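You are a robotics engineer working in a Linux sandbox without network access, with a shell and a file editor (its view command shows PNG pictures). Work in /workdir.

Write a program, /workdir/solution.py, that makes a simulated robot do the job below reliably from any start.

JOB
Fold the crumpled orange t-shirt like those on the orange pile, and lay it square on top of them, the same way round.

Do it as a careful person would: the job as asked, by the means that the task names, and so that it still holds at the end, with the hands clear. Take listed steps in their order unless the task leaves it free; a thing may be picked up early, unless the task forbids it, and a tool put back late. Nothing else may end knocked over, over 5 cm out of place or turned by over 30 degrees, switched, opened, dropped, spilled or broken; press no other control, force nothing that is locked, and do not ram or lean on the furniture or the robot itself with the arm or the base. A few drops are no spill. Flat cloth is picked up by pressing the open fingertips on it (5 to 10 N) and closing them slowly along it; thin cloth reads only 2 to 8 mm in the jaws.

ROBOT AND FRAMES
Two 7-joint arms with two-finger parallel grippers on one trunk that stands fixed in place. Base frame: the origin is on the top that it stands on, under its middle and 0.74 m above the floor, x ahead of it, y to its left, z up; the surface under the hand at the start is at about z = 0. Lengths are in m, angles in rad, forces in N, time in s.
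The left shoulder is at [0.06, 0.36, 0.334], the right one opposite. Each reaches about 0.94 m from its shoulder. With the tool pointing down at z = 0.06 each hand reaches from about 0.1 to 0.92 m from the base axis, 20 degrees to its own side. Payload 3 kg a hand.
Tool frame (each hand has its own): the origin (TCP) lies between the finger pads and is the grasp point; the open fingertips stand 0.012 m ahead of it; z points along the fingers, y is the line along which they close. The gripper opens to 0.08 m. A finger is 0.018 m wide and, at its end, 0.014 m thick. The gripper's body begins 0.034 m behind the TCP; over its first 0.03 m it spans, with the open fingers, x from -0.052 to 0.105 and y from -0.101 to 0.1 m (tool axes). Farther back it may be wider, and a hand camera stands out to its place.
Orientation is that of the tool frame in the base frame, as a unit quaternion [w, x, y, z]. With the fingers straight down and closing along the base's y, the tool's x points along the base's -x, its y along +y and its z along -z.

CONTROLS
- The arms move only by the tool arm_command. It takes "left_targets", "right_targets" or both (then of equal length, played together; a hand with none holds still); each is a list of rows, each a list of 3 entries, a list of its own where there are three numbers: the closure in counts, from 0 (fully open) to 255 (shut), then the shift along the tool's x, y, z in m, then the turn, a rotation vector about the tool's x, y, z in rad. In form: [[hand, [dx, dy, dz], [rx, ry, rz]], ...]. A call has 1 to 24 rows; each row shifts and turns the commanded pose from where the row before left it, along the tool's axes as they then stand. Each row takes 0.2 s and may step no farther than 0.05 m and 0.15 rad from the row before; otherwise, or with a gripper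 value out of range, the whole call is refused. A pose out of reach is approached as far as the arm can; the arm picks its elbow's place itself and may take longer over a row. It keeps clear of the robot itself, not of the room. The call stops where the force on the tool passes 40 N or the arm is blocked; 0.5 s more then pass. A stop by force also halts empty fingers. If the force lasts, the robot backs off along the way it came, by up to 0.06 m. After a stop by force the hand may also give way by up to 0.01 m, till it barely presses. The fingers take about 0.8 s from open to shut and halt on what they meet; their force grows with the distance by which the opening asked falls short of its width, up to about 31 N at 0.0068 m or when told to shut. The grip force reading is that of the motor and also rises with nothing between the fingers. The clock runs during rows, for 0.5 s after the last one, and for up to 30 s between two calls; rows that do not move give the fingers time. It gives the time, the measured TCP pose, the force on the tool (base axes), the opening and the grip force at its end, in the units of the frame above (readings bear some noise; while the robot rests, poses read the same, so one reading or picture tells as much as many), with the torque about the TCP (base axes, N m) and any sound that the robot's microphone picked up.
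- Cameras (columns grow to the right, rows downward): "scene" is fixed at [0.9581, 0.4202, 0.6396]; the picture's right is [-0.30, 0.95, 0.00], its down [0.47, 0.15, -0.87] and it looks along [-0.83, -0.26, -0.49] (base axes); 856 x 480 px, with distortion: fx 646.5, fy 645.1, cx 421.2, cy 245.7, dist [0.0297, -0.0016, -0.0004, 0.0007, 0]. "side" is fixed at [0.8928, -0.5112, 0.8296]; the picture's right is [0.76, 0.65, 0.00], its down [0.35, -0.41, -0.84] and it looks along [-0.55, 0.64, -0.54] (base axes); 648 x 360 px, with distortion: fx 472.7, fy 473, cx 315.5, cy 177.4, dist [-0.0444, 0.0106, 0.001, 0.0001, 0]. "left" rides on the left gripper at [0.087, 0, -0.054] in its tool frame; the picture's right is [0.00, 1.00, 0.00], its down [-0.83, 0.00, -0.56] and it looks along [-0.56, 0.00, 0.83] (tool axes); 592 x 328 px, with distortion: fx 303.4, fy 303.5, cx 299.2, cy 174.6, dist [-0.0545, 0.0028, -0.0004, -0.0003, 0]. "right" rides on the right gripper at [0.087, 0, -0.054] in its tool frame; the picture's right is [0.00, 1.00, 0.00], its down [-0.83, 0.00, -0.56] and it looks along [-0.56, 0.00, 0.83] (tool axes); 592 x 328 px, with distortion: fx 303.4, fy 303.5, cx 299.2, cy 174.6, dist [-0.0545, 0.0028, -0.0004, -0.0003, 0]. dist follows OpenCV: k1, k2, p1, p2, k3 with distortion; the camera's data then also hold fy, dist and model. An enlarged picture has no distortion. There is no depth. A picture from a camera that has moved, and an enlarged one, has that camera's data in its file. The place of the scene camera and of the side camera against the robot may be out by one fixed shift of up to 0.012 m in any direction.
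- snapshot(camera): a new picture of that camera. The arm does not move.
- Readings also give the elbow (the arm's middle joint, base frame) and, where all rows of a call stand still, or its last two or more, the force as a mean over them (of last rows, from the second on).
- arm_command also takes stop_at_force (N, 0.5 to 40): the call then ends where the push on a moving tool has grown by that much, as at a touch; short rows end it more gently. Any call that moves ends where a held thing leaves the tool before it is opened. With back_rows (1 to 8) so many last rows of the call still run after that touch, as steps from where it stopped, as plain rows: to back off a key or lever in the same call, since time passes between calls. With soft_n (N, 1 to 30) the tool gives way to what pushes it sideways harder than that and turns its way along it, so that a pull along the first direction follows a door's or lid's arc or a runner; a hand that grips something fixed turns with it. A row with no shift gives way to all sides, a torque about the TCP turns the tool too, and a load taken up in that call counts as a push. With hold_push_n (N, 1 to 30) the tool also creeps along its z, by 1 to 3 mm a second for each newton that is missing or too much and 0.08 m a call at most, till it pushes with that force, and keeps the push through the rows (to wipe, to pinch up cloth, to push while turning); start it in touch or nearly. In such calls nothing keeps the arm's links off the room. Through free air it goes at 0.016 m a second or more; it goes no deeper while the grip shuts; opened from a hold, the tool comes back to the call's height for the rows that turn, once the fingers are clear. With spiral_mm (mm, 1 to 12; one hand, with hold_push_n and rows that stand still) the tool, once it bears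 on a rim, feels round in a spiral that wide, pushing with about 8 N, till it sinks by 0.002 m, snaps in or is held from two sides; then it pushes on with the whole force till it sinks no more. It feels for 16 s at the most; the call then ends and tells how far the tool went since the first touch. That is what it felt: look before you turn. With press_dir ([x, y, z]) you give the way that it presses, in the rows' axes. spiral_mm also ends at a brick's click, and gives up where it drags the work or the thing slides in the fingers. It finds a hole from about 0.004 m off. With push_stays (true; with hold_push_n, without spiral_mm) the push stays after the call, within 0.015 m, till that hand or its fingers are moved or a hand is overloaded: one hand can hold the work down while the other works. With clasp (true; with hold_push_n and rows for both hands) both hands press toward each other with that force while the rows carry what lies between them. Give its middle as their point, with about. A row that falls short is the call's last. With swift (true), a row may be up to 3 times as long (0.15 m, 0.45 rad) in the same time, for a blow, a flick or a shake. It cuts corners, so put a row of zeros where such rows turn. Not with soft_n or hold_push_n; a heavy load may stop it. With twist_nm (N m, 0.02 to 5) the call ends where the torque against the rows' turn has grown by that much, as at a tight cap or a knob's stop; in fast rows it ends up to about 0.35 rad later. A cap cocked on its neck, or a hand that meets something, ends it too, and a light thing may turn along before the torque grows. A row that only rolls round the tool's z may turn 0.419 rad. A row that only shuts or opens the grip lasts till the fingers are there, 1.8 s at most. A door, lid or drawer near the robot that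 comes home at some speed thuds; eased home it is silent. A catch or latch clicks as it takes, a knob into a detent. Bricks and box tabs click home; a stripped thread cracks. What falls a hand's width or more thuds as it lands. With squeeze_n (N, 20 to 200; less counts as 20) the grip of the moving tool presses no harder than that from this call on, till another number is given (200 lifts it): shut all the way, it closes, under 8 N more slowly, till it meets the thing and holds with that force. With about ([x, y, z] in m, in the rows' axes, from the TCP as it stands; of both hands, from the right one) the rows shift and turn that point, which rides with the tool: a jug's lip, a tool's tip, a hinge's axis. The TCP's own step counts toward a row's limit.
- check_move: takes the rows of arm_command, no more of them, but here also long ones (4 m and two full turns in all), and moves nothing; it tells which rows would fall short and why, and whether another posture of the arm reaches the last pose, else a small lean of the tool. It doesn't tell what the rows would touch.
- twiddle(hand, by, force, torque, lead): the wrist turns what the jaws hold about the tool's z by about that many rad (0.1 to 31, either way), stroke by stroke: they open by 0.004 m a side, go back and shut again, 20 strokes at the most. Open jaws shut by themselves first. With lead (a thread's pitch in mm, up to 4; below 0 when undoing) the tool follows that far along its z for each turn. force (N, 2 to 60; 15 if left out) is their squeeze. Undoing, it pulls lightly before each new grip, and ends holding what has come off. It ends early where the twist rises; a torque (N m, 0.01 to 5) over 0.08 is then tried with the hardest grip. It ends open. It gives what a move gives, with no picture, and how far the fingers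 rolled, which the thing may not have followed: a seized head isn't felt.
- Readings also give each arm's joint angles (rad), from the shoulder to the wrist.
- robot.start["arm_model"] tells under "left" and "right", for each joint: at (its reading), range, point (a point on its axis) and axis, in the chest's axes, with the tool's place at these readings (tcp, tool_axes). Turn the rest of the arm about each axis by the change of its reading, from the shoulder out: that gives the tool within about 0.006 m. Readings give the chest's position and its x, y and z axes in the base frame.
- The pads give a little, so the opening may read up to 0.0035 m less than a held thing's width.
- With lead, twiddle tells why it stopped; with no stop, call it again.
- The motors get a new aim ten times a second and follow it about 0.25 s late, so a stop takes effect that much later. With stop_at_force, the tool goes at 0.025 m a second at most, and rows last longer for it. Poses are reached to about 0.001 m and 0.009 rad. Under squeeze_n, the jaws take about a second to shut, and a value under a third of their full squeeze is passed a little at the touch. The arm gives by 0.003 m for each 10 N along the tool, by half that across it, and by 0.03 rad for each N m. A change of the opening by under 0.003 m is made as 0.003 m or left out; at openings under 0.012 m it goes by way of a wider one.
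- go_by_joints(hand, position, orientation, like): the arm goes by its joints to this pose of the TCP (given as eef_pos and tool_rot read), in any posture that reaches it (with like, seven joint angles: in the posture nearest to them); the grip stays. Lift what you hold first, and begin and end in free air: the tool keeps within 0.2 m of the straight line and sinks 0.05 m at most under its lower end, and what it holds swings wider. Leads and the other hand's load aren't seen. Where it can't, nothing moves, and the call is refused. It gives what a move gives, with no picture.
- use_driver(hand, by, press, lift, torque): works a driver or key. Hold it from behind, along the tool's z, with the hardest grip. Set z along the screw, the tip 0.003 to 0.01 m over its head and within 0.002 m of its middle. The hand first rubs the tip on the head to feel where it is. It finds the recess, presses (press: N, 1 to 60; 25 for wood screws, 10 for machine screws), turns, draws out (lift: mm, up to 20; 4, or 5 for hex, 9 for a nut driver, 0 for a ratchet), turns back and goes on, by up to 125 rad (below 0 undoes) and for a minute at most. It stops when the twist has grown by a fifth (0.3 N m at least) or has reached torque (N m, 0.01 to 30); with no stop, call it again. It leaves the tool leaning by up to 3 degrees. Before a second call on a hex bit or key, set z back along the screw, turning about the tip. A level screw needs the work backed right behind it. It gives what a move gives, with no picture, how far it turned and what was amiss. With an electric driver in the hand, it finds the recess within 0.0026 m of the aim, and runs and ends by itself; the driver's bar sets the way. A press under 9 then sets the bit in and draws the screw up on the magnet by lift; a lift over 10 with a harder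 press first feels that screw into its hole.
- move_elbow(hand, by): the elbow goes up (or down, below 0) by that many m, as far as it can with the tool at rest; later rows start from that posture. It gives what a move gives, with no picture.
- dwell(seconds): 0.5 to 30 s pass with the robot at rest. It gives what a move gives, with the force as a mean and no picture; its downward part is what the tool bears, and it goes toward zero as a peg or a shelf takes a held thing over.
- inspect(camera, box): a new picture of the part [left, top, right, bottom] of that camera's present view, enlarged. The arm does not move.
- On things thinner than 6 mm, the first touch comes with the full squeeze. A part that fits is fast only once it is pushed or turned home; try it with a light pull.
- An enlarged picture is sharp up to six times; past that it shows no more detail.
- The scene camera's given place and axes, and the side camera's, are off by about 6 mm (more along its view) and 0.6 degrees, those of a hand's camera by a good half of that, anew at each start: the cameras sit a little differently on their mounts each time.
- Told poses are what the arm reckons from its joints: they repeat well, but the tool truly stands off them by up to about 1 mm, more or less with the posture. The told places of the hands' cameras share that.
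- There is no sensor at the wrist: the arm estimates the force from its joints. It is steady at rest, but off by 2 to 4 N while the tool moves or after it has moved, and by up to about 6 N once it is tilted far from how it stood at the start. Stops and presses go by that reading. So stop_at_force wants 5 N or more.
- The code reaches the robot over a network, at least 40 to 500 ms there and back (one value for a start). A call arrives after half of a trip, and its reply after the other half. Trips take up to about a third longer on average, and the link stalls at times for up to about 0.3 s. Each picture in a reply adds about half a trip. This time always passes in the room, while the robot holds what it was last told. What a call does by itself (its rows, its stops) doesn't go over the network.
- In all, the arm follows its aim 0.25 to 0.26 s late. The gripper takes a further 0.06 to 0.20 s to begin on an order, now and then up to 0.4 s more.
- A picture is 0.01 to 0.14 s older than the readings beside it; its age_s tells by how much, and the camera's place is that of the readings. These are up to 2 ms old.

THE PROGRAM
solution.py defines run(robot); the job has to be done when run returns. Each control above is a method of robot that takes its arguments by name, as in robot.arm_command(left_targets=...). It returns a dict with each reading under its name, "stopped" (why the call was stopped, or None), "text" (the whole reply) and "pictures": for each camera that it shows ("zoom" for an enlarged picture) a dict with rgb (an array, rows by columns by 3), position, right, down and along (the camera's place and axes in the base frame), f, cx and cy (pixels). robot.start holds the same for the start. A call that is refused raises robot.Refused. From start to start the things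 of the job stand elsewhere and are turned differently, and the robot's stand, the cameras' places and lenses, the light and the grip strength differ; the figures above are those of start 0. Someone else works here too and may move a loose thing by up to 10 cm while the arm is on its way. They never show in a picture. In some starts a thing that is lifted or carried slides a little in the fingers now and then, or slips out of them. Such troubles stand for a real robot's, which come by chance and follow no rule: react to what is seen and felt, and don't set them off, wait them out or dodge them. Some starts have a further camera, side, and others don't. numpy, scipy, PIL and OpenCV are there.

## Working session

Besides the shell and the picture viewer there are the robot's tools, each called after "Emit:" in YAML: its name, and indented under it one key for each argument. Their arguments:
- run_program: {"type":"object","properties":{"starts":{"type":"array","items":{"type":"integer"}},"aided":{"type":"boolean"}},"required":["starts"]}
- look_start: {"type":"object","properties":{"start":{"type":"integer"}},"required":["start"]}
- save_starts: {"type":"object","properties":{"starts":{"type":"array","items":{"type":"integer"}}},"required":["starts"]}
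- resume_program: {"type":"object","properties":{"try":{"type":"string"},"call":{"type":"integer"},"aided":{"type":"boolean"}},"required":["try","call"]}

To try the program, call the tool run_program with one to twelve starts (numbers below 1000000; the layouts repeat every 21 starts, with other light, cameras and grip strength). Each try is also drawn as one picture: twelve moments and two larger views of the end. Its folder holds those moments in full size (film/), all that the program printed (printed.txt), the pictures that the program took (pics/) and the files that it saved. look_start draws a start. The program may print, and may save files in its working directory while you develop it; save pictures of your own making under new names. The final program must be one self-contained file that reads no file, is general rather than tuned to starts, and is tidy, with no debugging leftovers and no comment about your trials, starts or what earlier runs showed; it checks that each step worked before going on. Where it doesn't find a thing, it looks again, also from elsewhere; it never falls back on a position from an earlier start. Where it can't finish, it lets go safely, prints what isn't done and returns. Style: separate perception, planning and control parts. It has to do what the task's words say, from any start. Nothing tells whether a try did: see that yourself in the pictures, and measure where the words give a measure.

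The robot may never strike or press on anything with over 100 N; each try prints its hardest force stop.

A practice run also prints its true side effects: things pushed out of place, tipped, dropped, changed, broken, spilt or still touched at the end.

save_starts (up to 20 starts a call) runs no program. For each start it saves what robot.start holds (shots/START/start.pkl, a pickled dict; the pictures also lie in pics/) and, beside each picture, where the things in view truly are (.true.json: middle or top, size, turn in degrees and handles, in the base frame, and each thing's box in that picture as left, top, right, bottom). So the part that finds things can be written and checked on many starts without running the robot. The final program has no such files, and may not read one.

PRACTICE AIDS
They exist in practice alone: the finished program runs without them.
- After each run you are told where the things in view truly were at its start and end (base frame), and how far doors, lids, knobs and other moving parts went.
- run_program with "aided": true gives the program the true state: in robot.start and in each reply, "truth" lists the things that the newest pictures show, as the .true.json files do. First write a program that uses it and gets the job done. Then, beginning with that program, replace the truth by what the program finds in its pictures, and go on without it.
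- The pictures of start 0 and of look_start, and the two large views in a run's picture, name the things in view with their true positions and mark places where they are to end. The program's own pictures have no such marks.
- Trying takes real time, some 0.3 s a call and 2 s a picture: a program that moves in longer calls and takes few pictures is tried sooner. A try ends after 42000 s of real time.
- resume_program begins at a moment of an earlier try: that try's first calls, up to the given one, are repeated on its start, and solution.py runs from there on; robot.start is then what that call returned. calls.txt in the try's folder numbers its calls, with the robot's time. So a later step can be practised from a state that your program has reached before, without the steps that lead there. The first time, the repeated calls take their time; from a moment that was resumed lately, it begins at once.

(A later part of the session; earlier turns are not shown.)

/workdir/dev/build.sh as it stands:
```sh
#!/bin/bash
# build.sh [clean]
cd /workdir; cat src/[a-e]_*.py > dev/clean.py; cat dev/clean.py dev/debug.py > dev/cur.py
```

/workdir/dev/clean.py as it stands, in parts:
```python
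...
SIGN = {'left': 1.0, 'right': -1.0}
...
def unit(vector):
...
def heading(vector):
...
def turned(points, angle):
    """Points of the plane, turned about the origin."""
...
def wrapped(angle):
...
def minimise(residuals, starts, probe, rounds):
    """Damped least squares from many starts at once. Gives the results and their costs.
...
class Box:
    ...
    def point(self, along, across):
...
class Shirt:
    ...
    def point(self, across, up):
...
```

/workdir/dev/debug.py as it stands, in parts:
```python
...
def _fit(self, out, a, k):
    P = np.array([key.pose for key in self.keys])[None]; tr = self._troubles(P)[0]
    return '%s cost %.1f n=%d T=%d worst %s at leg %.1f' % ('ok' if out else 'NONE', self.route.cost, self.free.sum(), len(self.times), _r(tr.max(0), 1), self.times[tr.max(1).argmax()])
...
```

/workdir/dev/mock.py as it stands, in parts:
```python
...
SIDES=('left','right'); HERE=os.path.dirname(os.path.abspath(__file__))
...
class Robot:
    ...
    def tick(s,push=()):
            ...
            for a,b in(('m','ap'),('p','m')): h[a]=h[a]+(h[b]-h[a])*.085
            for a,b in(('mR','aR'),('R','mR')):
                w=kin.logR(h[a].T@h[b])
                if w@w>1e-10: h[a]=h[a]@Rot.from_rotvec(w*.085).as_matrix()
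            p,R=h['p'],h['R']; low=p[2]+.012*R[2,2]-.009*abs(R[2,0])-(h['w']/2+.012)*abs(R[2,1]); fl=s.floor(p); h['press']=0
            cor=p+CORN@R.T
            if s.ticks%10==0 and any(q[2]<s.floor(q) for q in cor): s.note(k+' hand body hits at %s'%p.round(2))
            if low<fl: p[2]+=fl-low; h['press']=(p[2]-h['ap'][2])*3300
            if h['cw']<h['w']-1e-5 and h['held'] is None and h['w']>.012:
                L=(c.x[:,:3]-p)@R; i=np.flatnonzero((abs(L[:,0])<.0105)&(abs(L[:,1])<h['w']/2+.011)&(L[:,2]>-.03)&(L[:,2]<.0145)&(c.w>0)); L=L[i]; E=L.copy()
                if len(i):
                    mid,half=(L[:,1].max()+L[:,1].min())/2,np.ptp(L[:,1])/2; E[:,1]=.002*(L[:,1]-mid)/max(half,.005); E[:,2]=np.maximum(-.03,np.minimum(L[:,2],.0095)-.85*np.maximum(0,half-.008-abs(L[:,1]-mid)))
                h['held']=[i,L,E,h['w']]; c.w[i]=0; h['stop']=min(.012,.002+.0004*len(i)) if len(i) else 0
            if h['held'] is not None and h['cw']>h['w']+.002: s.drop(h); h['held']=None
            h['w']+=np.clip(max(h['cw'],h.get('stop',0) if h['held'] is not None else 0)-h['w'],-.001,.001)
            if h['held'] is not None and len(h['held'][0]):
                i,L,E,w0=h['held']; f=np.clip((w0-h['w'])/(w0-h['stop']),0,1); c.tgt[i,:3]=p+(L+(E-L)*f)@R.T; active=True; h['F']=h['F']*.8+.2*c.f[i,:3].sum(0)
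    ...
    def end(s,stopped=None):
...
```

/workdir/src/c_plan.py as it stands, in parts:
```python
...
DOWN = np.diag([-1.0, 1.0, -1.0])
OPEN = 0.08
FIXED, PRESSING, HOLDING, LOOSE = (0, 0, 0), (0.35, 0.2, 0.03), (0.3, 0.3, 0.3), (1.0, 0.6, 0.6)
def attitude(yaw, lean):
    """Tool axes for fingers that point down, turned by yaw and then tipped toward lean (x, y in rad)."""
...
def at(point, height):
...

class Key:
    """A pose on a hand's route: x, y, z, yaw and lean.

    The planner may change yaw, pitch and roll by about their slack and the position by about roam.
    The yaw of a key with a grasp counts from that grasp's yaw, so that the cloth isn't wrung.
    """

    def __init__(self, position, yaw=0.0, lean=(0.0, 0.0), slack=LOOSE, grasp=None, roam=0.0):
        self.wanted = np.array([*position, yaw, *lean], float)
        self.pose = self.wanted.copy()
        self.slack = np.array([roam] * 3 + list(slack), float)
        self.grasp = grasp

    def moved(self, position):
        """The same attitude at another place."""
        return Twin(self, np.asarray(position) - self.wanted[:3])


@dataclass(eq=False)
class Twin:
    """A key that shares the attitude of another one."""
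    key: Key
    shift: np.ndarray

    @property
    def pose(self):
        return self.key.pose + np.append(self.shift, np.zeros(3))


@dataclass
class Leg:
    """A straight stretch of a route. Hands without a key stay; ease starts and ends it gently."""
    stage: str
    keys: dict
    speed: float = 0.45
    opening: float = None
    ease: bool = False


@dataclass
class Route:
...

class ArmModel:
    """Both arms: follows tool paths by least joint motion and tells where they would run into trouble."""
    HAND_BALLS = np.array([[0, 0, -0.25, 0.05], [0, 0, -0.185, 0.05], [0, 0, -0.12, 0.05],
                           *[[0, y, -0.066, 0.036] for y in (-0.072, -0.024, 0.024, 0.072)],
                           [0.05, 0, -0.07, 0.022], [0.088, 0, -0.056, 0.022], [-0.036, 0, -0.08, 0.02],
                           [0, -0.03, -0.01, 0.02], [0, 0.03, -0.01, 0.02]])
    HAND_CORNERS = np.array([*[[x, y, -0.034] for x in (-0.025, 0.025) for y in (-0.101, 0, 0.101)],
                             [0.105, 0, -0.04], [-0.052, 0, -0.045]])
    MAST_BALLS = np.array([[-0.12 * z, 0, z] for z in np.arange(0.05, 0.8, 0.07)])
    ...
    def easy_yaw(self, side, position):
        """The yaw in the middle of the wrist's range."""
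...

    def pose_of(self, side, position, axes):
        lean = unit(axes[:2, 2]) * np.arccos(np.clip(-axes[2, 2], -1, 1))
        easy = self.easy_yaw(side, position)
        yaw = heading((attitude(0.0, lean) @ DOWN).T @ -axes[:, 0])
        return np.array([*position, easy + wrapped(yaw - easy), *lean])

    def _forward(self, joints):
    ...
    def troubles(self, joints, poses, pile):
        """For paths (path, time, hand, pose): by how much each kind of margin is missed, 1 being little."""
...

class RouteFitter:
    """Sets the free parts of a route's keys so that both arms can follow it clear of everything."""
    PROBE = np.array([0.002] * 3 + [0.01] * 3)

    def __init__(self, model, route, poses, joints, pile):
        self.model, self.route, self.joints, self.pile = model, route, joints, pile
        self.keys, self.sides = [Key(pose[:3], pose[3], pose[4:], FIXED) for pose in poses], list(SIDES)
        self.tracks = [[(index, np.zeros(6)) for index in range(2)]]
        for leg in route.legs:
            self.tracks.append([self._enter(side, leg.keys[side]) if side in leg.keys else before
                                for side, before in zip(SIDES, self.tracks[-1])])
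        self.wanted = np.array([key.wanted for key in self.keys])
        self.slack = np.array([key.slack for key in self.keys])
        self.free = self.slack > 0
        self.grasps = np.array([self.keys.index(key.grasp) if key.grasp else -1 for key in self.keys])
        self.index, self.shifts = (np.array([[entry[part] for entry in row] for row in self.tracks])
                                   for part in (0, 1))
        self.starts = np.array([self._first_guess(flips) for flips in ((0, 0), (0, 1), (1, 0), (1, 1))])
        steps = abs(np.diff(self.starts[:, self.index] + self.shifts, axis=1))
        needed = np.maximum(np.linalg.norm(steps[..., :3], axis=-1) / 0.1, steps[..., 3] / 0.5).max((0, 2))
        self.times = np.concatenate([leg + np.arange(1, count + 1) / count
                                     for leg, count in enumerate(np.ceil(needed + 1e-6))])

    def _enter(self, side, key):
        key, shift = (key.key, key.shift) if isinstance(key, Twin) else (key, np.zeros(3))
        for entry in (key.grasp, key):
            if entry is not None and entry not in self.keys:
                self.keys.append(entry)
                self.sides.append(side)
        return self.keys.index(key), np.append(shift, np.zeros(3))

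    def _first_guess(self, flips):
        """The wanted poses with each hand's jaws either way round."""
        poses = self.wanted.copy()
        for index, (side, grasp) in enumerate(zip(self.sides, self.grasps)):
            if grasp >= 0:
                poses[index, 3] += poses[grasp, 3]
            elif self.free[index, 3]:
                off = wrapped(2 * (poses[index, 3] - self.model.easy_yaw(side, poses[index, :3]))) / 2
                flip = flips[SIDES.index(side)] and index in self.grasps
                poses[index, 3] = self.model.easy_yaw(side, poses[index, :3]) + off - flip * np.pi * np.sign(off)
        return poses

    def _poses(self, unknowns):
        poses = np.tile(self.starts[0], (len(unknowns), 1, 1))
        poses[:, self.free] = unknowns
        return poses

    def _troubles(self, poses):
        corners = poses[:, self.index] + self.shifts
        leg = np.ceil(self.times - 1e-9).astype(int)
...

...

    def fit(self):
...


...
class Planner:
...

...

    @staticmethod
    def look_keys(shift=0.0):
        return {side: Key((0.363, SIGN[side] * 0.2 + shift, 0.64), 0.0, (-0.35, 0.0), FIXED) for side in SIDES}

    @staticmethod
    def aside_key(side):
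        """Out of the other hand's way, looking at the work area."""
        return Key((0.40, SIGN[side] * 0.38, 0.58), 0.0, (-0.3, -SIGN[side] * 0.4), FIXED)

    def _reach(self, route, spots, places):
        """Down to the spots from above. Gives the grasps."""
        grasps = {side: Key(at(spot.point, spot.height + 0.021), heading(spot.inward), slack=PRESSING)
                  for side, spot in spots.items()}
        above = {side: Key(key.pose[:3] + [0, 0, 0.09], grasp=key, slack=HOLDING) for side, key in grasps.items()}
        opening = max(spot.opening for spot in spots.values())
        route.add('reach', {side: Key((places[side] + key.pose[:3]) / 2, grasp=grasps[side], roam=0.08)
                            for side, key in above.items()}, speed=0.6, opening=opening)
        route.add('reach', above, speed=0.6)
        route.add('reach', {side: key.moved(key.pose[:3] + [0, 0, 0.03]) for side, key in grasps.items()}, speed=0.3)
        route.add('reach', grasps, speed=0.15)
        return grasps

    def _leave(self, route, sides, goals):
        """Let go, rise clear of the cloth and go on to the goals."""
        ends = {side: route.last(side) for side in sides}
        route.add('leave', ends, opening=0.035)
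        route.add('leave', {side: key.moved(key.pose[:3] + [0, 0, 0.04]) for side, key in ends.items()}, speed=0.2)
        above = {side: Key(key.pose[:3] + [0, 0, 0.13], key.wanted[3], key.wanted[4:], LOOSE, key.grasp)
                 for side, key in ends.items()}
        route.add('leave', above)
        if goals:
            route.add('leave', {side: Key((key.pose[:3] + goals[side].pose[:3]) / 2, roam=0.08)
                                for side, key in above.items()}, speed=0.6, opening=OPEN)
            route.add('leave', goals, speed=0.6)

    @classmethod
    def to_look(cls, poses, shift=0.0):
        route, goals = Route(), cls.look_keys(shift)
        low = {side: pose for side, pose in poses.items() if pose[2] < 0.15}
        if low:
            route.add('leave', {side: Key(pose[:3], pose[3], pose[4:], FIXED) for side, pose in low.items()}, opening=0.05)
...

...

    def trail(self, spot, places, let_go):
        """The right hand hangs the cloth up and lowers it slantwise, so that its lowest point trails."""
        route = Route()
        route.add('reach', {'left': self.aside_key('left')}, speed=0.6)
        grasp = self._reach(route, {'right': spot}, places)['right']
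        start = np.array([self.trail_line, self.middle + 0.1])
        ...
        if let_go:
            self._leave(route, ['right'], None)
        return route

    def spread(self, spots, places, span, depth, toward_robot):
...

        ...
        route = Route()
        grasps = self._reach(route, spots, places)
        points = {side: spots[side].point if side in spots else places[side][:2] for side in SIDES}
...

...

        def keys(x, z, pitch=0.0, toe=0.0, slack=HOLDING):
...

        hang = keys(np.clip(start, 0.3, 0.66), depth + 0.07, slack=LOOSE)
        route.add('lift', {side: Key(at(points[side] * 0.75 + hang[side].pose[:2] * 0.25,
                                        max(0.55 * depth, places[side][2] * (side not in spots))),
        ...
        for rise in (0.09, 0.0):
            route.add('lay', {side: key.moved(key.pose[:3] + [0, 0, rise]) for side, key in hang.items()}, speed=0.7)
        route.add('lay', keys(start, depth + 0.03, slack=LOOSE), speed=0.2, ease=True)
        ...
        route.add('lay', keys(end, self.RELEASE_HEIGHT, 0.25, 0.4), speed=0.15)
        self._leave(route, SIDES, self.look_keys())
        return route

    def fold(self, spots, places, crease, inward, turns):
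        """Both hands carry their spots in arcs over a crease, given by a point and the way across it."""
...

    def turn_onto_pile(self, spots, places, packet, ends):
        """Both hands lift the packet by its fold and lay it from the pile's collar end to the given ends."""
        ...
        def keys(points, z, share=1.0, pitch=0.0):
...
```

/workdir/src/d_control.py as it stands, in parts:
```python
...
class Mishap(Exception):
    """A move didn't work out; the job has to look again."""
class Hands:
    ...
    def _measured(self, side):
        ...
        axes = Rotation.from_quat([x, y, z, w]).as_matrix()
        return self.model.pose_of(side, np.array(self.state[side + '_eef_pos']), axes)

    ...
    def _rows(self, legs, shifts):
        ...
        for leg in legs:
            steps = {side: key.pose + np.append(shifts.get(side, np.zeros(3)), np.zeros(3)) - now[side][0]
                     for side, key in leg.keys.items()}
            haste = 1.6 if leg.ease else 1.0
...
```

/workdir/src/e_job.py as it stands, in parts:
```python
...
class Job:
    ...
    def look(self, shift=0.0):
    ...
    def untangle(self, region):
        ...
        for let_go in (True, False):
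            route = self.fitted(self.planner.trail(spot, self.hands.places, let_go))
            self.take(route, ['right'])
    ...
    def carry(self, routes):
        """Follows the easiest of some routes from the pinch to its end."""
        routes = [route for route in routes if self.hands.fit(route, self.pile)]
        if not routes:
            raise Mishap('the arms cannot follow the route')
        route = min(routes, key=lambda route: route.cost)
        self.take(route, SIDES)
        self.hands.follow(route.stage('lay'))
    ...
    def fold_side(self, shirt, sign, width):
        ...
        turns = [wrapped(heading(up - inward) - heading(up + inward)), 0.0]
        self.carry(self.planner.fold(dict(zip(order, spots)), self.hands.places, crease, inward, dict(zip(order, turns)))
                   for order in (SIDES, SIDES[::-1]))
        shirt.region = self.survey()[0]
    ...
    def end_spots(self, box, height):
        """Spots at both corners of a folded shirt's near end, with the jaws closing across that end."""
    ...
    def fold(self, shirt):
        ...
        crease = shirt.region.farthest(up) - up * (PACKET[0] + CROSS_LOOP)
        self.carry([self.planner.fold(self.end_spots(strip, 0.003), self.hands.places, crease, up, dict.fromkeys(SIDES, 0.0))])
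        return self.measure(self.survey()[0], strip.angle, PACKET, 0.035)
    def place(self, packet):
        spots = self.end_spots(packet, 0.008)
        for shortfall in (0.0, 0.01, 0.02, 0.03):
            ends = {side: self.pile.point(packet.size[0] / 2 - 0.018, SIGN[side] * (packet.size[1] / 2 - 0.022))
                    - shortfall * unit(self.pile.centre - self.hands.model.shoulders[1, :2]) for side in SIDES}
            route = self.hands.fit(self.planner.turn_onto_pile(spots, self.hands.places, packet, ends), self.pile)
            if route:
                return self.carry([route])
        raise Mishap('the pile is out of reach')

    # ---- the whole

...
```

```bash
cd /workdir; python3 - <<'E'
s=open('src/c_plan.py').read()
a=s.index('class Key:'); b=s.index('class ArmModel:')
s=s[:a]+'''class Key:
    """A wanted pose on a hand's route: x, y, z, yaw and lean.

    Yaw, pitch and roll may give by about their slack where the arms need it. The yaw of a key with
    a grasp counts from the yaw of that grasp, so that the cloth isn't wrung.
    """

    def __init__(self, position, yaw=0.0, lean=(0.0, 0.0), slack=LOOSE, grasp=None):
        self.wanted = np.array([*position, yaw, *lean], float)
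        self.slack = np.array([0, 0, 0, *slack], float)
        self.parent, self.inherited = grasp, np.array([0, 0, 0, 1, 0, 0])

    @property
    def position(self):
        return self.wanted[:3]

    def above(self, height, slack=FIXED):
        """A key so much higher, whose attitude counts from this one's."""
        key = Key((0, 0, height), slack=slack)
        key.wanted[:3] += self.position
        key.parent, key.inherited = self, np.array([0, 0, 0, 1, 1, 1])
        return key


class Detour(Key):
    """The middle of a stretch through free air, which may lie off the straight way."""

    def __init__(self):
        super().__init__((0, 0, 0))
        self.slack[:3] = 0.08


@dataclass
class Leg:
    """A straight stretch of a route. Hands without a key stay; ease starts and ends it gently."""
    stage: str
    keys: dict
    speed: float = 0.45
    opening: float = None
    ease: bool = False
    poses: dict = None


@dataclass
class Route:
    legs: list = field(default_factory=list)
    cost: float = 0.0

    def add(self, *arguments, **options):
        self.legs.append(Leg(*arguments, **options))

    def travel(self, stage, keys, opening):
        self.add(stage, {side: Detour() for side in keys}, speed=0.6, opening=opening)
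        self.add(stage, keys, speed=0.6)

    def last(self, side):
        return [leg.keys[side] for leg in self.legs if side in leg.keys][-1]

    def stage(self, *names):
        return [leg for leg in self.legs if leg.stage in names]


'''+s[b:]
s=s.replace('''    def pose_of(self, side, position, axes):
        lean = unit(axes[:2, 2]) * np.arccos(np.clip(-axes[2, 2], -1, 1))
        easy = self.easy_yaw(side, position)
        yaw = heading((attitude(0.0, lean) @ DOWN).T @ -axes[:, 0])
        return np.array([*position, easy + wrapped(yaw - easy), *lean])
''','''    def pose_of(self, side, position, axes, joints):
        """A measured pose as position, yaw and lean; the last joint tells how far the wrist is wound."""
        lean = unit(axes[:2, 2]) * np.arccos(np.clip(-axes[2, 2], -1, 1))
        yaw = heading((attitude(0.0, lean) @ DOWN).T @ -axes[:, 0])
        wound = self.easy_yaw(side, position) + SIGN[side] * (joints[6] - (self.low + self.high)[0, 6] / 2)
        return np.array([*position, wound + wrapped(yaw - wound), *lean])
''')
a=s.index('class RouteFitter:'); b=s.index('@dataclass\nclass Spot')
s=s[:a]+'''class RouteFitter:
    """Bends a route's keys so that both arms can follow it, clear of everything."""

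    def __init__(self, model, route, poses, joints, pile):
        self.model, self.route, self.joints, self.pile = model, route, joints, pile
        self.keys, self.sides = [Key(pose[:3], pose[3], pose[4:], FIXED) for pose in poses], list(SIDES)
        self.index = [[0, 1]]
        for leg in route.legs:
            self.index.append([self._enter(side, leg.keys[side]) if side in leg.keys else before
                               for side, before in zip(SIDES, self.index[-1])])
        self.wanted = np.array([key.wanted for key in self.keys])
        self.slack = np.array([key.slack for key in self.keys])
        self.free = self.slack > 0
        self.starts = np.unique([self._first_guess(dict(zip(SIDES, flips)))
                                 for flips in ((0, 0), (0, 1), (1, 0), (1, 1))], axis=0)
        steps = abs(np.diff(self._corners(self._poses(self.starts)[1]), axis=1))
        needed = np.maximum(np.linalg.norm(steps[..., :3], axis=-1) / 0.11, steps[..., 3] / 0.55).max((0, 2))
        self.times = np.concatenate([leg + np.arange(1, count + 1) / count
                                     for leg, count in enumerate(np.ceil(needed + 1e-6))])

    def _enter(self, side, key):
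        if key not in self.keys:
            if key.parent:
                self._enter(side, key.parent)
            self.keys.append(key)
            self.sides.append(side)
        return self.keys.index(key)

    def _first_guess(self, flips):
        """The jaws can close either way round: the way that is easier for the wrist, or the other."""
        bends = np.zeros_like(self.wanted)
        for index, (key, side) in enumerate(zip(self.keys, self.sides)):
            if key.slack[3] and not key.parent and not isinstance(key, Detour):
                off = self.model.easy_yaw(side, key.position) - key.wanted[3]
                rest = wrapped(2 * off) / 2
                flip = flips[side] and any(other.parent is key for other in self.keys)
                bends[index, 3] = off - rest + flip * np.pi * np.sign(rest)
        return bends[self.free]

    def _poses(self, unknowns):
        bends = np.zeros((len(unknowns),) + self.wanted.shape)
        bends[:, self.free] = unknowns
        poses = self.wanted + bends
        for index, key in enumerate(self.keys):
            if key.parent:
                poses[:, index] += key.inherited * poses[:, self.keys.index(key.parent)]
        return bends, poses

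    def _corners(self, poses):
        """Both hands' poses at the start and at the end of each leg."""
        corners = poses[:, self.index]
        for leg, row in enumerate(self.index):
            for hand, index in enumerate(row):
                if isinstance(self.keys[index], Detour):
                    corners[:, leg, hand] += (corners[:, leg - 1, hand] + corners[:, leg + 1, hand]) / 2
        return corners

    def _troubles(self, poses):
        corners, leg = self._corners(poses), np.ceil(self.times - 1e-9).astype(int)
        share = (leg - self.times)[:, None, None]
        return self.model.troubles(self.joints, corners[:, leg] * (1 - share) + corners[:, leg - 1] * share, self.pile)

    def _residuals(self, unknowns):
        bends, poses = self._poses(unknowns.reshape(-1, unknowns.shape[-1]))
        bends[..., 3] = wrapped(2 * bends[..., 3]) / 2
        bends[..., 4:] = turned(bends[..., 4:], -poses[..., 3])
        values = np.hstack([bends[:, self.free] / self.slack[self.free], self._troubles(poses).reshape(len(poses), -1)])
        return values.reshape(unknowns.shape[:-1] + (-1,))

    def fit(self):
        """Sets the poses of the route's legs. Gives the route, or None if the arms can't follow it."""
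        probe = np.tile([0.002] * 3 + [0.01] * 3, (len(self.keys), 1))[self.free]
        starts = self.starts[np.argsort((self._residuals(self.starts) ** 2).sum(-1))]
        results = []
        for start in starts[:3]:
            bends, cost = minimise(self._residuals, start[None], probe, rounds=10)
            results.append((cost[0], self._poses(bends)[1]))
            if cost[0] < 6:
                break
        self.route.cost, poses = min(results, key=lambda result: result[0])
        for leg, corner in zip(self.route.legs, self._corners(poses)[0, 1:]):
            leg.poses = {side: pose for side, pose in zip(SIDES, corner) if side in leg.keys}
        self.worst = self._troubles(poses)[0]
        return self.route if self.worst.max() < 2.5 else None


'''+s[b:]
a=s.index('    def _reach('); b=s.index('    def trail(')
s=s[:a]+'''    @staticmethod
    def _reach(route, spots):
        """Down to the spots from above. Gives the grasps."""
        grasps = {side: Key(at(spot.point, spot.height + 0.021), heading(spot.inward), slack=PRESSING)
                  for side, spot in spots.items()}
        route.travel('reach', {side: key.above(0.1, HOLDING) for side, key in grasps.items()},
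                     max(spot.opening for spot in spots.values()))
        route.add('reach', {side: key.above(0.03) for side, key in grasps.items()}, speed=0.35)
        route.add('reach', grasps, speed=0.15)
        return grasps

    @staticmethod
    def _let_go(route, ends):
        route.add('leave', ends, opening=0.035)
        route.add('leave', {side: key.above(0.04) for side, key in ends.items()}, speed=0.2)
        route.add('leave', {side: key.above(0.13, LOOSE) for side, key in ends.items()})

    @classmethod
    def _finish(cls, route):
        """Both hands let go, rise clear of the cloth and go back to look."""
        cls._let_go(route, {side: route.last(side) for side in SIDES})
        route.travel('leave', cls.look_keys(), OPEN)
        return route

    @classmethod
    def to_look(cls, poses, shift=0.0):
        route = Route()
        low = {side: Key(pose[:3], pose[3], pose[4:], FIXED) for side, pose in poses.items() if pose[2] < 0.15}
        if low:
            cls._let_go(route, low)
        route.travel('leave', cls.look_keys(shift), OPEN)
        return route

    def put_down(self, poses, holding):
        """The hands that hold cloth lower it onto the work area; a free hand gets out of the way."""
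        route = Route()
        now = {side: Key(pose[:3], pose[3], pose[4:], FIXED) for side, pose in poses.items()}
        for side in set(SIDES) - set(holding):
            route.add('lay', {side: now[side].above(0.08, LOOSE)})
            route.travel('lay', {side: self.aside_key(side)}, OPEN)
        shift = [self.trail_line, self.middle] - np.mean([poses[side][:2] for side in holding], axis=0)
        for height in (max(poses[side][2] for side in holding), 0.06):
            route.add('lay', {side: Key(at(poses[side][:2] + shift, height), grasp=now[side]) for side in holding},
                      speed=0.25)
        return route

'''+s[b:]
s=s.replace("def trail(self, spot, places, let_go):","def trail(self, spot, let_go):").replace("self._reach(route, {'right': spot}, places)","self._reach(route, {'right': spot})").replace("self._reach(route, spots, places)","self._reach(route, spots)")
s=s.replace("route.add('reach', {'left': self.aside_key('left')}, speed=0.6)","route.add('reach', {'left': self.aside_key('left')}, speed=0.6)")
s=s.replace("            self._leave(route, ['right'], None)\n","            self._let_go(route, {'right': route.last('right')})\n")
s=s.replace("        self._leave(route, SIDES, self.look_keys())\n        return route\n","        return self._finish(route)\n")
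s=s.replace("hang[side].pose[:2]","hang[side].position[:2]").replace("key.moved(key.pose[:3] + [0, 0, rise])","key.above(rise)")
s=s.replace("def fold(self, spots, places, crease","def fold(self, spots, crease").replace("def turn_onto_pile(self, spots, places, packet","def turn_onto_pile(self, spots, packet")
open('src/c_plan.py','w').write(s)
s=open('src/d_control.py').read()
s=s.replace("np.array(self.state[side + '_eef_pos']), axes)","np.array(self.state[side + '_eef_pos']), axes, self.state[side + '_joint angles'])")
s=s.replace("steps = {side: key.pose + np.append(shifts.get(side, np.zeros(3)), np.zeros(3)) - now[side][0]\n                     for side, key in leg.keys.items()}","steps = {side: pose + np.append(shifts.get(side, np.zeros(3)), np.zeros(3)) - now[side][0]\n                     for side, pose in leg.poses.items()}")
open('src/d_control.py','w').write(s)
s=open('src/e_job.py').read()
s=s.replace("goals[side].pose","goals[side].wanted").replace("self.planner.trail(spot, self.hands.places, let_go)","self.planner.trail(spot, let_go)").replace("dict(zip(order, spots)), self.hands.places, crease","dict(zip(order, spots)), crease").replace("self.end_spots(strip, 0.003), self.hands.places,","self.end_spots(strip, 0.003),").replace("turn_onto_pile(spots, self.hands.places, packet","turn_onto_pile(spots, packet")
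s=s.replace('''        """Follows the easiest of some routes from the pinch to its end."""
        routes = [route for route in routes if self.hands.fit(route, self.pile)]
        if not routes:
            raise Mishap('the arms cannot follow the route')
        route = min(routes, key=lambda route: route.cost)
''','''        """Follows the first of some routes that the arms can follow, from the pinch to its end."""
        route = next((route for route in routes if self.hands.fit(route, self.pile)), None)
        if not route:
            raise Mishap('the arms cannot follow the route')
''')
s=s.replace("for order in (SIDES, SIDES[::-1]))","for order in (SIDES[::sign], SIDES[::-sign]))")
a=s.index("        for shortfall in"); b=s.index("    # ---- the whole")
s=s[:a]+'''        ends = {side: self.pile.point(packet.size[0] / 2 - 0.018, SIGN[side] * (packet.size[1] / 2 - 0.022))
                for side in SIDES}
        nearer = unit(self.hands.model.shoulders[1, :2] - ends['right'])
        self.carry(self.planner.turn_onto_pile(spots, packet, {side: end + nearer * shortfall for side, end in ends.items()})
                   for shortfall in (0.0, 0.01, 0.02, 0.03))

'''+s[b:]
open('src/e_job.py','w').write(s)
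s=open('dev/debug.py').read()
s=s.replace("P = np.array([key.pose for key in self.keys])[None]; tr = self._troubles(P)[0]","tr = self.worst")
open('dev/debug.py','w').write(s)
s=open('dev/mock.py').read()
s=s.replace("if h['cw']<h['w']-1e-5 and h['held'] is None","if h['cw']<.012 and h['held'] is None")
open('dev/mock.py','w').write(s)
E
dev/build.sh; timeout 550 python3 dev/runlocal.py 1 -k "dict(flat=(0.485,0,-1.57,False))"; cat local/1/printed.txt local/1/warn.txt | head -30; grep -v "^        " local/1/log.txt | cut -c1-180 | head -50
```

```text
1 sim 149s busy 34s real 90s {'ok': False, 'edges': [-31, -594, 200, -331], 'neck': [51, -236], 'top': 0.0, 'zmax': 0.032} warn 12 | Not done: the shirt is not folded on its pile; a hand fell short 
Trying again: a hand fell short
Trying again: a hand fell short
Trying again: a hand fell short
Trying again: a hand fell short
Trying again: a hand fell short
Trying again: a hand fell short
Trying again: a hand fell short
Trying again: a hand fell short
Trying again: a hand fell short
Trying again: a hand fell short
Trying again: a hand fell short
Trying again: a hand fell short
Not done: the shirt is not folded on its pile; a hand fell short
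call 8 t=11.7: left short by 0.000 m 0.06 rad at [ 0.26 -0.08  0.07] q=[-0.   0.6 -0.9 -2.4  1.   2.7  2.9]
call 30 t=65.5: left short by 0.000 m 0.10 rad at [0.61 0.18 0.22] q=[ 2.  -0.4 -2.2 -2.  -0.4  2.1  2.9]
call 34 t=73.8: left short by 0.000 m 0.24 rad at [0.63 0.18 0.18] q=[ 2.3 -0.4 -2.6 -2.  -0.3  2.3  2.9]
call 38 t=81.9: left short by 0.000 m 0.24 rad at [0.63 0.18 0.18] q=[ 2.5 -0.4 -2.8 -2.  -0.2  2.3  2.9]
call 42 t=89.6: left short by 0.000 m 0.22 rad at [0.63 0.18 0.18] q=[ 2.5 -0.4 -2.8 -2.  -0.2  2.3  2.9]
call 46 t=97.8: left short by 0.000 m 0.20 rad at [0.63 0.18 0.18] q=[ 2.4 -0.4 -2.7 -2.  -0.3  2.3  2.9]
call 50 t=105.9: left short by 0.000 m 0.25 rad at [0.63 0.18 0.18] q=[ 2.5 -0.4 -2.8 -2.  -0.2  2.3  2.9]
call 54 t=113.6: left short by 0.000 m 0.18 rad at [0.63 0.18 0.18] q=[ 2.4 -0.4 -2.7 -2.  -0.3  2.3  2.9]
call 58 t=121.1: left short by 0.000 m 0.20 rad at [0.63 0.18 0.18] q=[ 2.5 -0.4 -2.7 -2.  -0.3  2.3  2.9]
call 62 t=128.7: left short by 0.000 m 0.24 rad at [0.63 0.18 0.18] q=[ 2.5 -0.4 -2.8 -2.  -0.2  2.3  2.9]
call 66 t=138.5: left short by 0.031 m 0.33 rad at [0.64 0.21 0.19] q=[ 2.7 -0.4 -2.9 -1.9 -0.3  2.2  2.9]
call 70 t=146.9: left short by 0.013 m 0.32 rad at [0.64 0.2  0.19] q=[ 2.6 -0.4 -2.9 -2.  -0.3  2.3  2.9]>> survey t=0.0
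   fit ok cost 0.0 n=12 T=6 worst [0.0, 0.0, 0.0, 0.0, 0.0, 0.0] at leg 0.3 cpu 0.1
   _send 4 rows t=1.6 real=0 ok {}
   survey pile [0.372, 0.477] 0.0 [0.232, 0.206] print [0.431, 0.479] cpu 1.3
   __init__ area 0.96 flat 3.6/19 misfit 3.6 left -1 lie [0.24, -0.01, 4.71, 0.0, 1.0, 0.03, 0.0, 0.0] [('h', 1, [0.242, -0.172], True), ('h', -1, [0.24, 0.16], True), ('s', 1, [0.
>> fold t=1.6
>> fold_side t=1.6
   fit ok cost 1.4 n=72 T=24 worst [0.4, 0.0, 0.1, 0.0, 0.0, 0.0, 0.0, 0.0] at leg 8.0 cpu 0.6
   _send 11 rows t=6.0 real=3 ok {}
   _send 5 rows t=8.1 real=4 ok {'hold_push_n': 7}
   _send 4 rows t=9.5 real=5 ok {}
   _send 6 rows t=11.2 real=6 ok {}
   _send 15 rows t=12.5 real=7 SHORT None {}
>> survey t=12.5
   fit ok cost 1.0 n=18 T=11 worst [0.0, 0.0, 1.0, 0.0, 0.0, 0.0, 0.0, 0.0] at leg 2.0 cpu 0.1
   _send 15 rows t=16.1 real=8 ok {}
   survey pile [0.371, 0.477] 0.0 [0.234, 0.206] print [0.431, 0.478] cpu 2.2
   __init__ area 0.69 flat 33.2/133 misfit 2.5 left 0 lie [0.26, -0.21, 4.82, -0.01, -0.09, 0.01, 0.01, 0.11] [('h', 1, [0.246, 0.158], True), ('h', -1, [0.238, -0.032], False), ('
>> lay_again t=16.1
   spread {'left': [0.585, 0.223], 'right': [0.259, 0.141]} (0.27999999999999997, 0.42, False) cpu 0.0
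   fit ok cost 3.8 n=72 T=38 worst [1.1, 0.0, 0.0, 0.0, 0.0, 0.0, 0.0, 0.0] at leg 4.0 cpu 0.9
   _send 10 rows t=22.0 real=13 ok {}
   _send 5 rows t=24.1 real=14 ok {'hold_push_n': 7}
   _send 9 rows t=26.5 real=15 ok {}
   _send 1 rows t=28.6 real=16 ok {'stop_at_force': 5}
   stretch 0.360 of 0.360 cpu 1.1
   _send 17 rows t=32.6 real=19 ok {}
   _send 9 rows t=35.4 real=19 ok {}
>> survey t=35.4
   fit ok cost 0.0 n=12 T=2 worst [0.0, 0.0, 0.0, 0.0, 0.0, 0.0, 0.0, 0.0] at leg 1.0 cpu 0.1
   _send 2 rows t=36.4 real=20 ok {}
   survey pile [0.371, 0.477] 0.0 [0.234, 0.206] print [0.431, 0.479] cpu 1.0
   __init__ area 0.91 flat 8.8/48 misfit 5.9 left 1 lie [0.54, -0.24, 0.23, -1.65, -0.02, 0.03, -0.01, 0.01] [('h', 1, [0.698, -0.188], True), ('h', -1, [0.38, -0.238], True), ('s'
>> lay_again t=36.4
   spread {'left': [0.68, -0.176], 'right': [0.396, -0.223]} (0.26, 0.45999999999999996, True) cpu 0.0
   fit NONE cost 14693.9 n=72 T=39 worst [22.7, 44.4, 29.3, 0.0, 11.9, 30.4, 0.0, 0.0] at leg 5.0 cpu 2.9
   spread {'left': [0.681, 0.157], 'right': [0.68, -0.176]} (0.27999999999999997, 0.42, False) cpu 0.0
   fit ok cost 0.8 n=72 T=34 worst [0.2, 0.2, 0.0, 0.0, 0.0, 0.0, 0.0, 0.0] at leg 9.0 cpu 1.4
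   _send 12 rows t=46.1 real=28 ok {}
   _send 5 rows t=48.2 real=29 ok {'hold_push_n': 7}
   _send 10 rows t=50.8 real=31 ok {}
   _send 1 rows t=53.0 real=33 ok {'stop_at_force': 5}
   stretch 0.360 of 0.360 cpu 1.4
   _send 17 rows t=56.9 real=35 ok {}
   _send 9 rows t=59.6 real=36 ok {}
>> survey t=59.6
   fit ok cost 0.0 n=12 T=2 worst [0.0, 0.0, 0.0, 0.0, 0.0, 0.0, 0.0, 0.0] at leg 1.0 cpu 0.1
   _send 2 rows t=60.7 real=36 ok {}
   survey pile [0.371, 0.477] -0.0 [0.234, 0.206] print [0.431, 0.479] cpu 1.0
   __init__ area 0.90 flat 10.3/66 misfit 6.8 left 1 lie [0.54, -0.22, 0.27, -1.86, -0.01, -0.0, -0.01, 0.05] [('h', 1, [0.696, -0.176], True), ('h', -1, [0.368, -0.172], False), (
```

```bash
cd /workdir; python3 dev/tp.py /tmp/tops.png local/1 >/dev/null; python3 -c "
import cv2; im=cv2.imread('/tmp/tops.png'); cv2.imwrite('/tmp/tops.png',im[:700])"
```

```text
(no output)
```

View /tmp/tops.png

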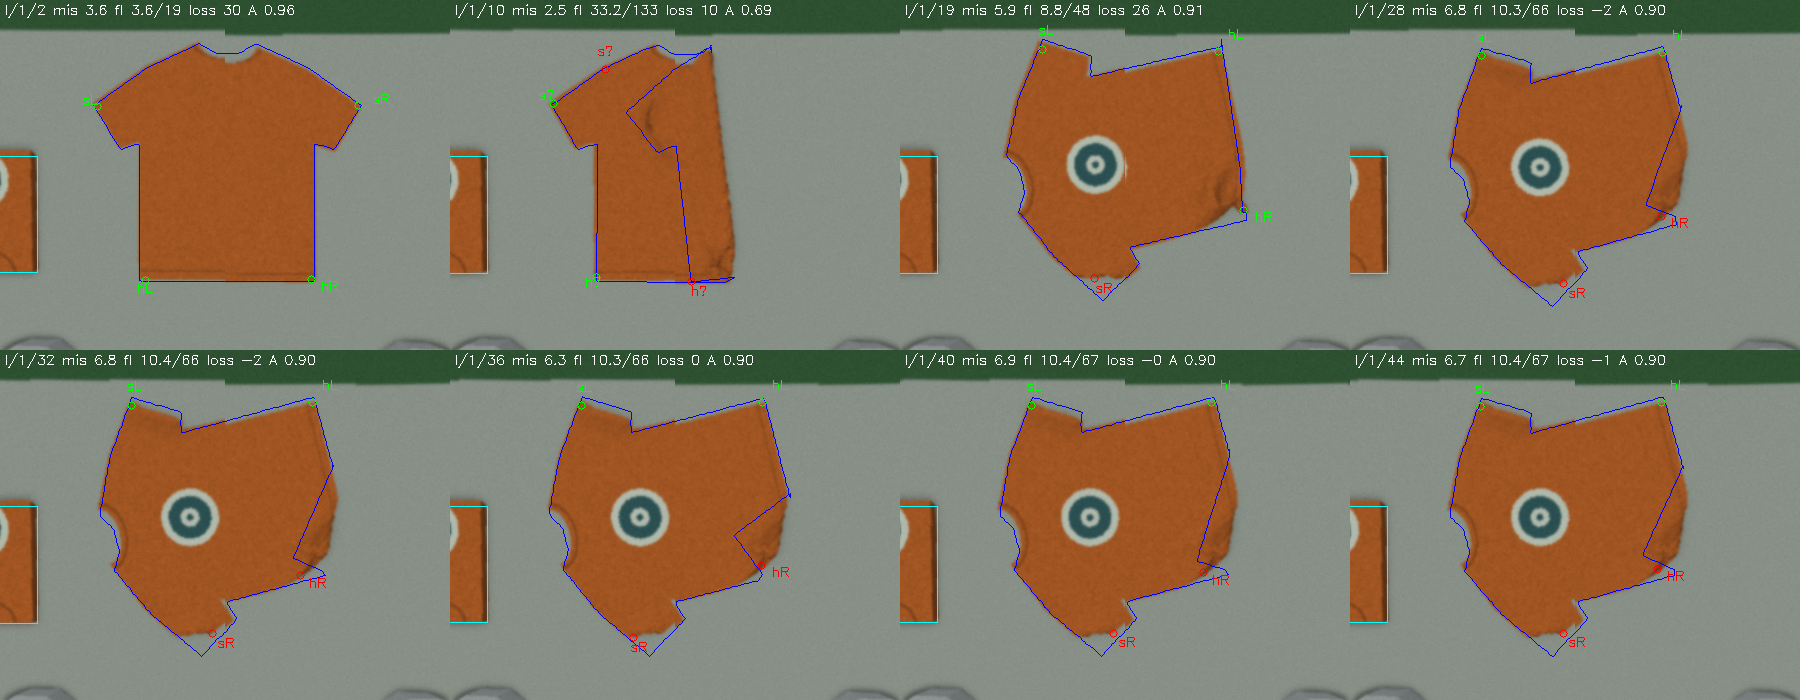

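```bash
cd /workdir; sed -n 5,28p local/1/log.txt | cut -c1-330
```

```text
        r p=[0.364, -0.199, 0.638] F=[1.0, 0.1, -2.8] w=0.0800 q=[0.5, -0.3, -0.1, 1.5, 0.1, 2.2, 0.5] cpu 0.2
   survey pile [0.372, 0.477] 0.0 [0.232, 0.206] print [0.431, 0.479] cpu 1.3
   __init__ area 0.96 flat 3.6/19 misfit 3.6 left -1 lie [0.24, -0.01, 4.71, 0.0, 1.0, 0.03, 0.0, 0.0] [('h', 1, [0.242, -0.172], True), ('h', -1, [0.24, 0.16], True), ('s', 1, [0.588, -0.266], True), ('s', -1, [0.586, 0.256], True)] cpu 0.3
>> fold t=1.6
>> fold_side t=1.6
   fit ok cost 1.4 n=72 T=24 worst [0.4, 0.0, 0.1, 0.0, 0.0, 0.0, 0.0, 0.0] at leg 8.0 cpu 0.6
   _send 11 rows t=6.0 real=3 ok {}
        l p=[0.258, -0.156, 0.022] F=[1.5, 0.2, -0.2] w=0.0499 q=[0.8, 0.6, 0.4, 2.1, -0.6, 0.5, -0.7]
        r p=[0.584, -0.244, 0.022] F=[1.9, -0.1, -1.5] w=0.0499 q=[0.4, 0.6, -0.2, 2.2, 0.1, 0.4, -1.6] cpu 0.7
   _send 5 rows t=8.1 real=4 ok {'hold_push_n': 7}
        l p=[0.258, -0.156, 0.013] F=[1.4, -1.0, -1.3] w=0.0052 q=[0.8, 0.7, 0.4, 2.1, -0.7, 0.5, -0.7]
        r p=[0.584, -0.245, 0.013] F=[-0.2, 0.5, -0.5] w=0.0056 q=[0.4, 0.6, -0.2, 2.2, 0.1, 0.4, -1.6] cpu 1.0
   _send 4 rows t=9.5 real=5 ok {}
        l p=[0.258, -0.13, 0.051] F=[0.4, -0.6, -0.2] w=0.0052 q=[0.5, 0.6, 0.6, 2.3, -0.7, 0.4, -1.3]
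        r p=[0.584, -0.158, 0.118] F=[0.8, 1.5, -2.3] w=0.0056 q=[0.6, 0.4, -0.3, 2.1, -0.0, 0.7, -1.3] cpu 0.7
   _send 6 rows t=11.2 real=6 ok {}
        l p=[0.258, -0.078, 0.029] F=[1.5, 0.1, -0.2] w=0.0052 q=[0.2, 0.6, 0.7, 2.4, -1.0, 0.4, -2.1]
        r p=[0.584, 0.01, 0.03] F=[-0.2, 0.1, -1.2] w=0.0056 q=[0.8, 0.8, -0.2, 1.6, -0.1, 0.9, -1.0] cpu 1.0
   _send 15 rows t=12.5 real=7 SHORT None {}
        l p=[0.258, -0.078, 0.068] F=[1.0, 0.0, 0.1] w=0.0351 q=[0.0, 0.6, 0.9, 2.4, -1.0, 0.5, -2.1]
        r p=[0.584, 0.01, 0.068] F=[0.0, 0.9, -1.4] w=0.0351 q=[0.8, 0.8, -0.2, 1.6, -0.1, 1.0, -1.0] cpu 0.8
>> survey t=12.5
   fit ok cost 1.0 n=18 T=11 worst [0.0, 0.0, 1.0, 0.0, 0.0, 0.0, 0.0, 0.0] at leg 2.0 cpu 0.1
   _send 15 rows t=16.1 real=8 ok {}
```

```bash
cd /workdir; ls; wc -l src/*.py dev/*.py; cat src/a_head.py
```

```text
dev
local
pics
runs
shots
solution.py
src
start0
    76 src/a_head.py
   285 src/b_percept.py
   473 src/c_plan.py
   105 src/d_control.py
   191 src/e_job.py
  1130 dev/clean.py
   175 dev/cloth.py
  1171 dev/cur.py
    41 dev/debug.py
    16 dev/e1.py
    25 dev/e2.py
    90 dev/e3.py
    53 dev/e4.py
    28 dev/geo.py
   169 dev/jit.py
    58 dev/kin.py
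    55 dev/lib0.py
   216 dev/mock.py
    19 dev/runlocal.py
     8 dev/sheet.py
    12 dev/t.py
    15 dev/tops.py
    35 dev/tp.py
  4446 total
"""Fold a crumpled t-shirt like those on its pile and lay it on top of them.

The shirt is hung up until two far corners are in the hands, then laid down again and again
by a pair of its corners until it lies flat and face down. Its sides are folded in, its hem is
folded up to the collar, and the packet is turned over onto the pile.

Parts: perception (pictures to outlines), planning (outlines to routes of the hands),
control (routes to robot calls) and the job, which looks after every step.
"""
from dataclasses import dataclass, field

import cv2
import numpy as np
from scipy import ndimage
from scipy.spatial.transform import Rotation

SIDES = ('left', 'right')
SIGN = {'left': 1.0, 'right': -1.0}
AHEAD = np.array([1.0, 0.0])
LEFTWARD = np.array([0.0, 1.0])

# Half of the shirt's pattern: across from its middle and up from its hem, in m.
PATTERN = {'hem': (0.175, 0.0), 'armpit': (0.175, 0.275), 'cuff': (0.214, 0.263),
           'sleeve': (0.268, 0.353), 'shoulder': (0.160, 0.428), 'neck': (0.056, 0.475),
           'neckline': (0.025, 0.456)}
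LENGTH = PATTERN['neck'][1]
PRINT_CENTRE = np.array([0.0, 0.297])
PRINT_RADIUS = 0.043


def unit(vector):
    return vector / max(np.linalg.norm(vector), 1e-9)


def heading(vector):
    return np.arctan2(vector[1], vector[0])


def direction(angle):
    return np.stack([np.cos(angle), np.sin(angle)], -1)


def turned(points, angle):
    """Points of the plane, turned about the origin."""
    cos, sin = np.cos(angle), np.sin(angle)
    x, y = points[..., 0], points[..., 1]
    return np.stack([cos * x - sin * y, sin * x + cos * y], -1)


def wrapped(angle):
    return (angle + np.pi) % (2 * np.pi) - np.pi


def minimise(residuals, starts, probe, rounds):
    """Damped least squares from many starts at once. Gives the results and their costs.

    residuals maps (..., n) to (..., m); probe holds a small step for each of the n unknowns.
    """
    best, count = np.array(starts, float), len(probe)
    offsets = np.vstack([np.zeros(count), np.diag(probe)])
    for _ in range(rounds):
        values = residuals(best[:, None] + offsets)
        slope = values[:, 1:] - values[:, :1]
        curvature, gradient = slope @ slope.swapaxes(1, 2), slope @ values[:, 0, :, None]
        ridge = curvature.trace(axis1=1, axis2=2)[:, None, None] / count * np.eye(count)
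        steps = [-share * np.linalg.solve(curvature + damping * ridge + 1e-12 * np.eye(count),
                                          gradient)[..., 0] * probe
                 for damping, share in ((1e-5, 1.0), (1e-5, 0.4), (0.01, 1.0), (0.3, 1.0))]
        trials = best[:, None] + np.stack([np.zeros_like(best)] + steps, 1)
        costs = (residuals(trials) ** 2).sum(-1)
        best = trials[np.arange(len(best)), costs.argmin(1)]
        if (costs.min(1) > 0.98 * costs[:, 0]).all():
            break
    return best, costs.min(1)
```

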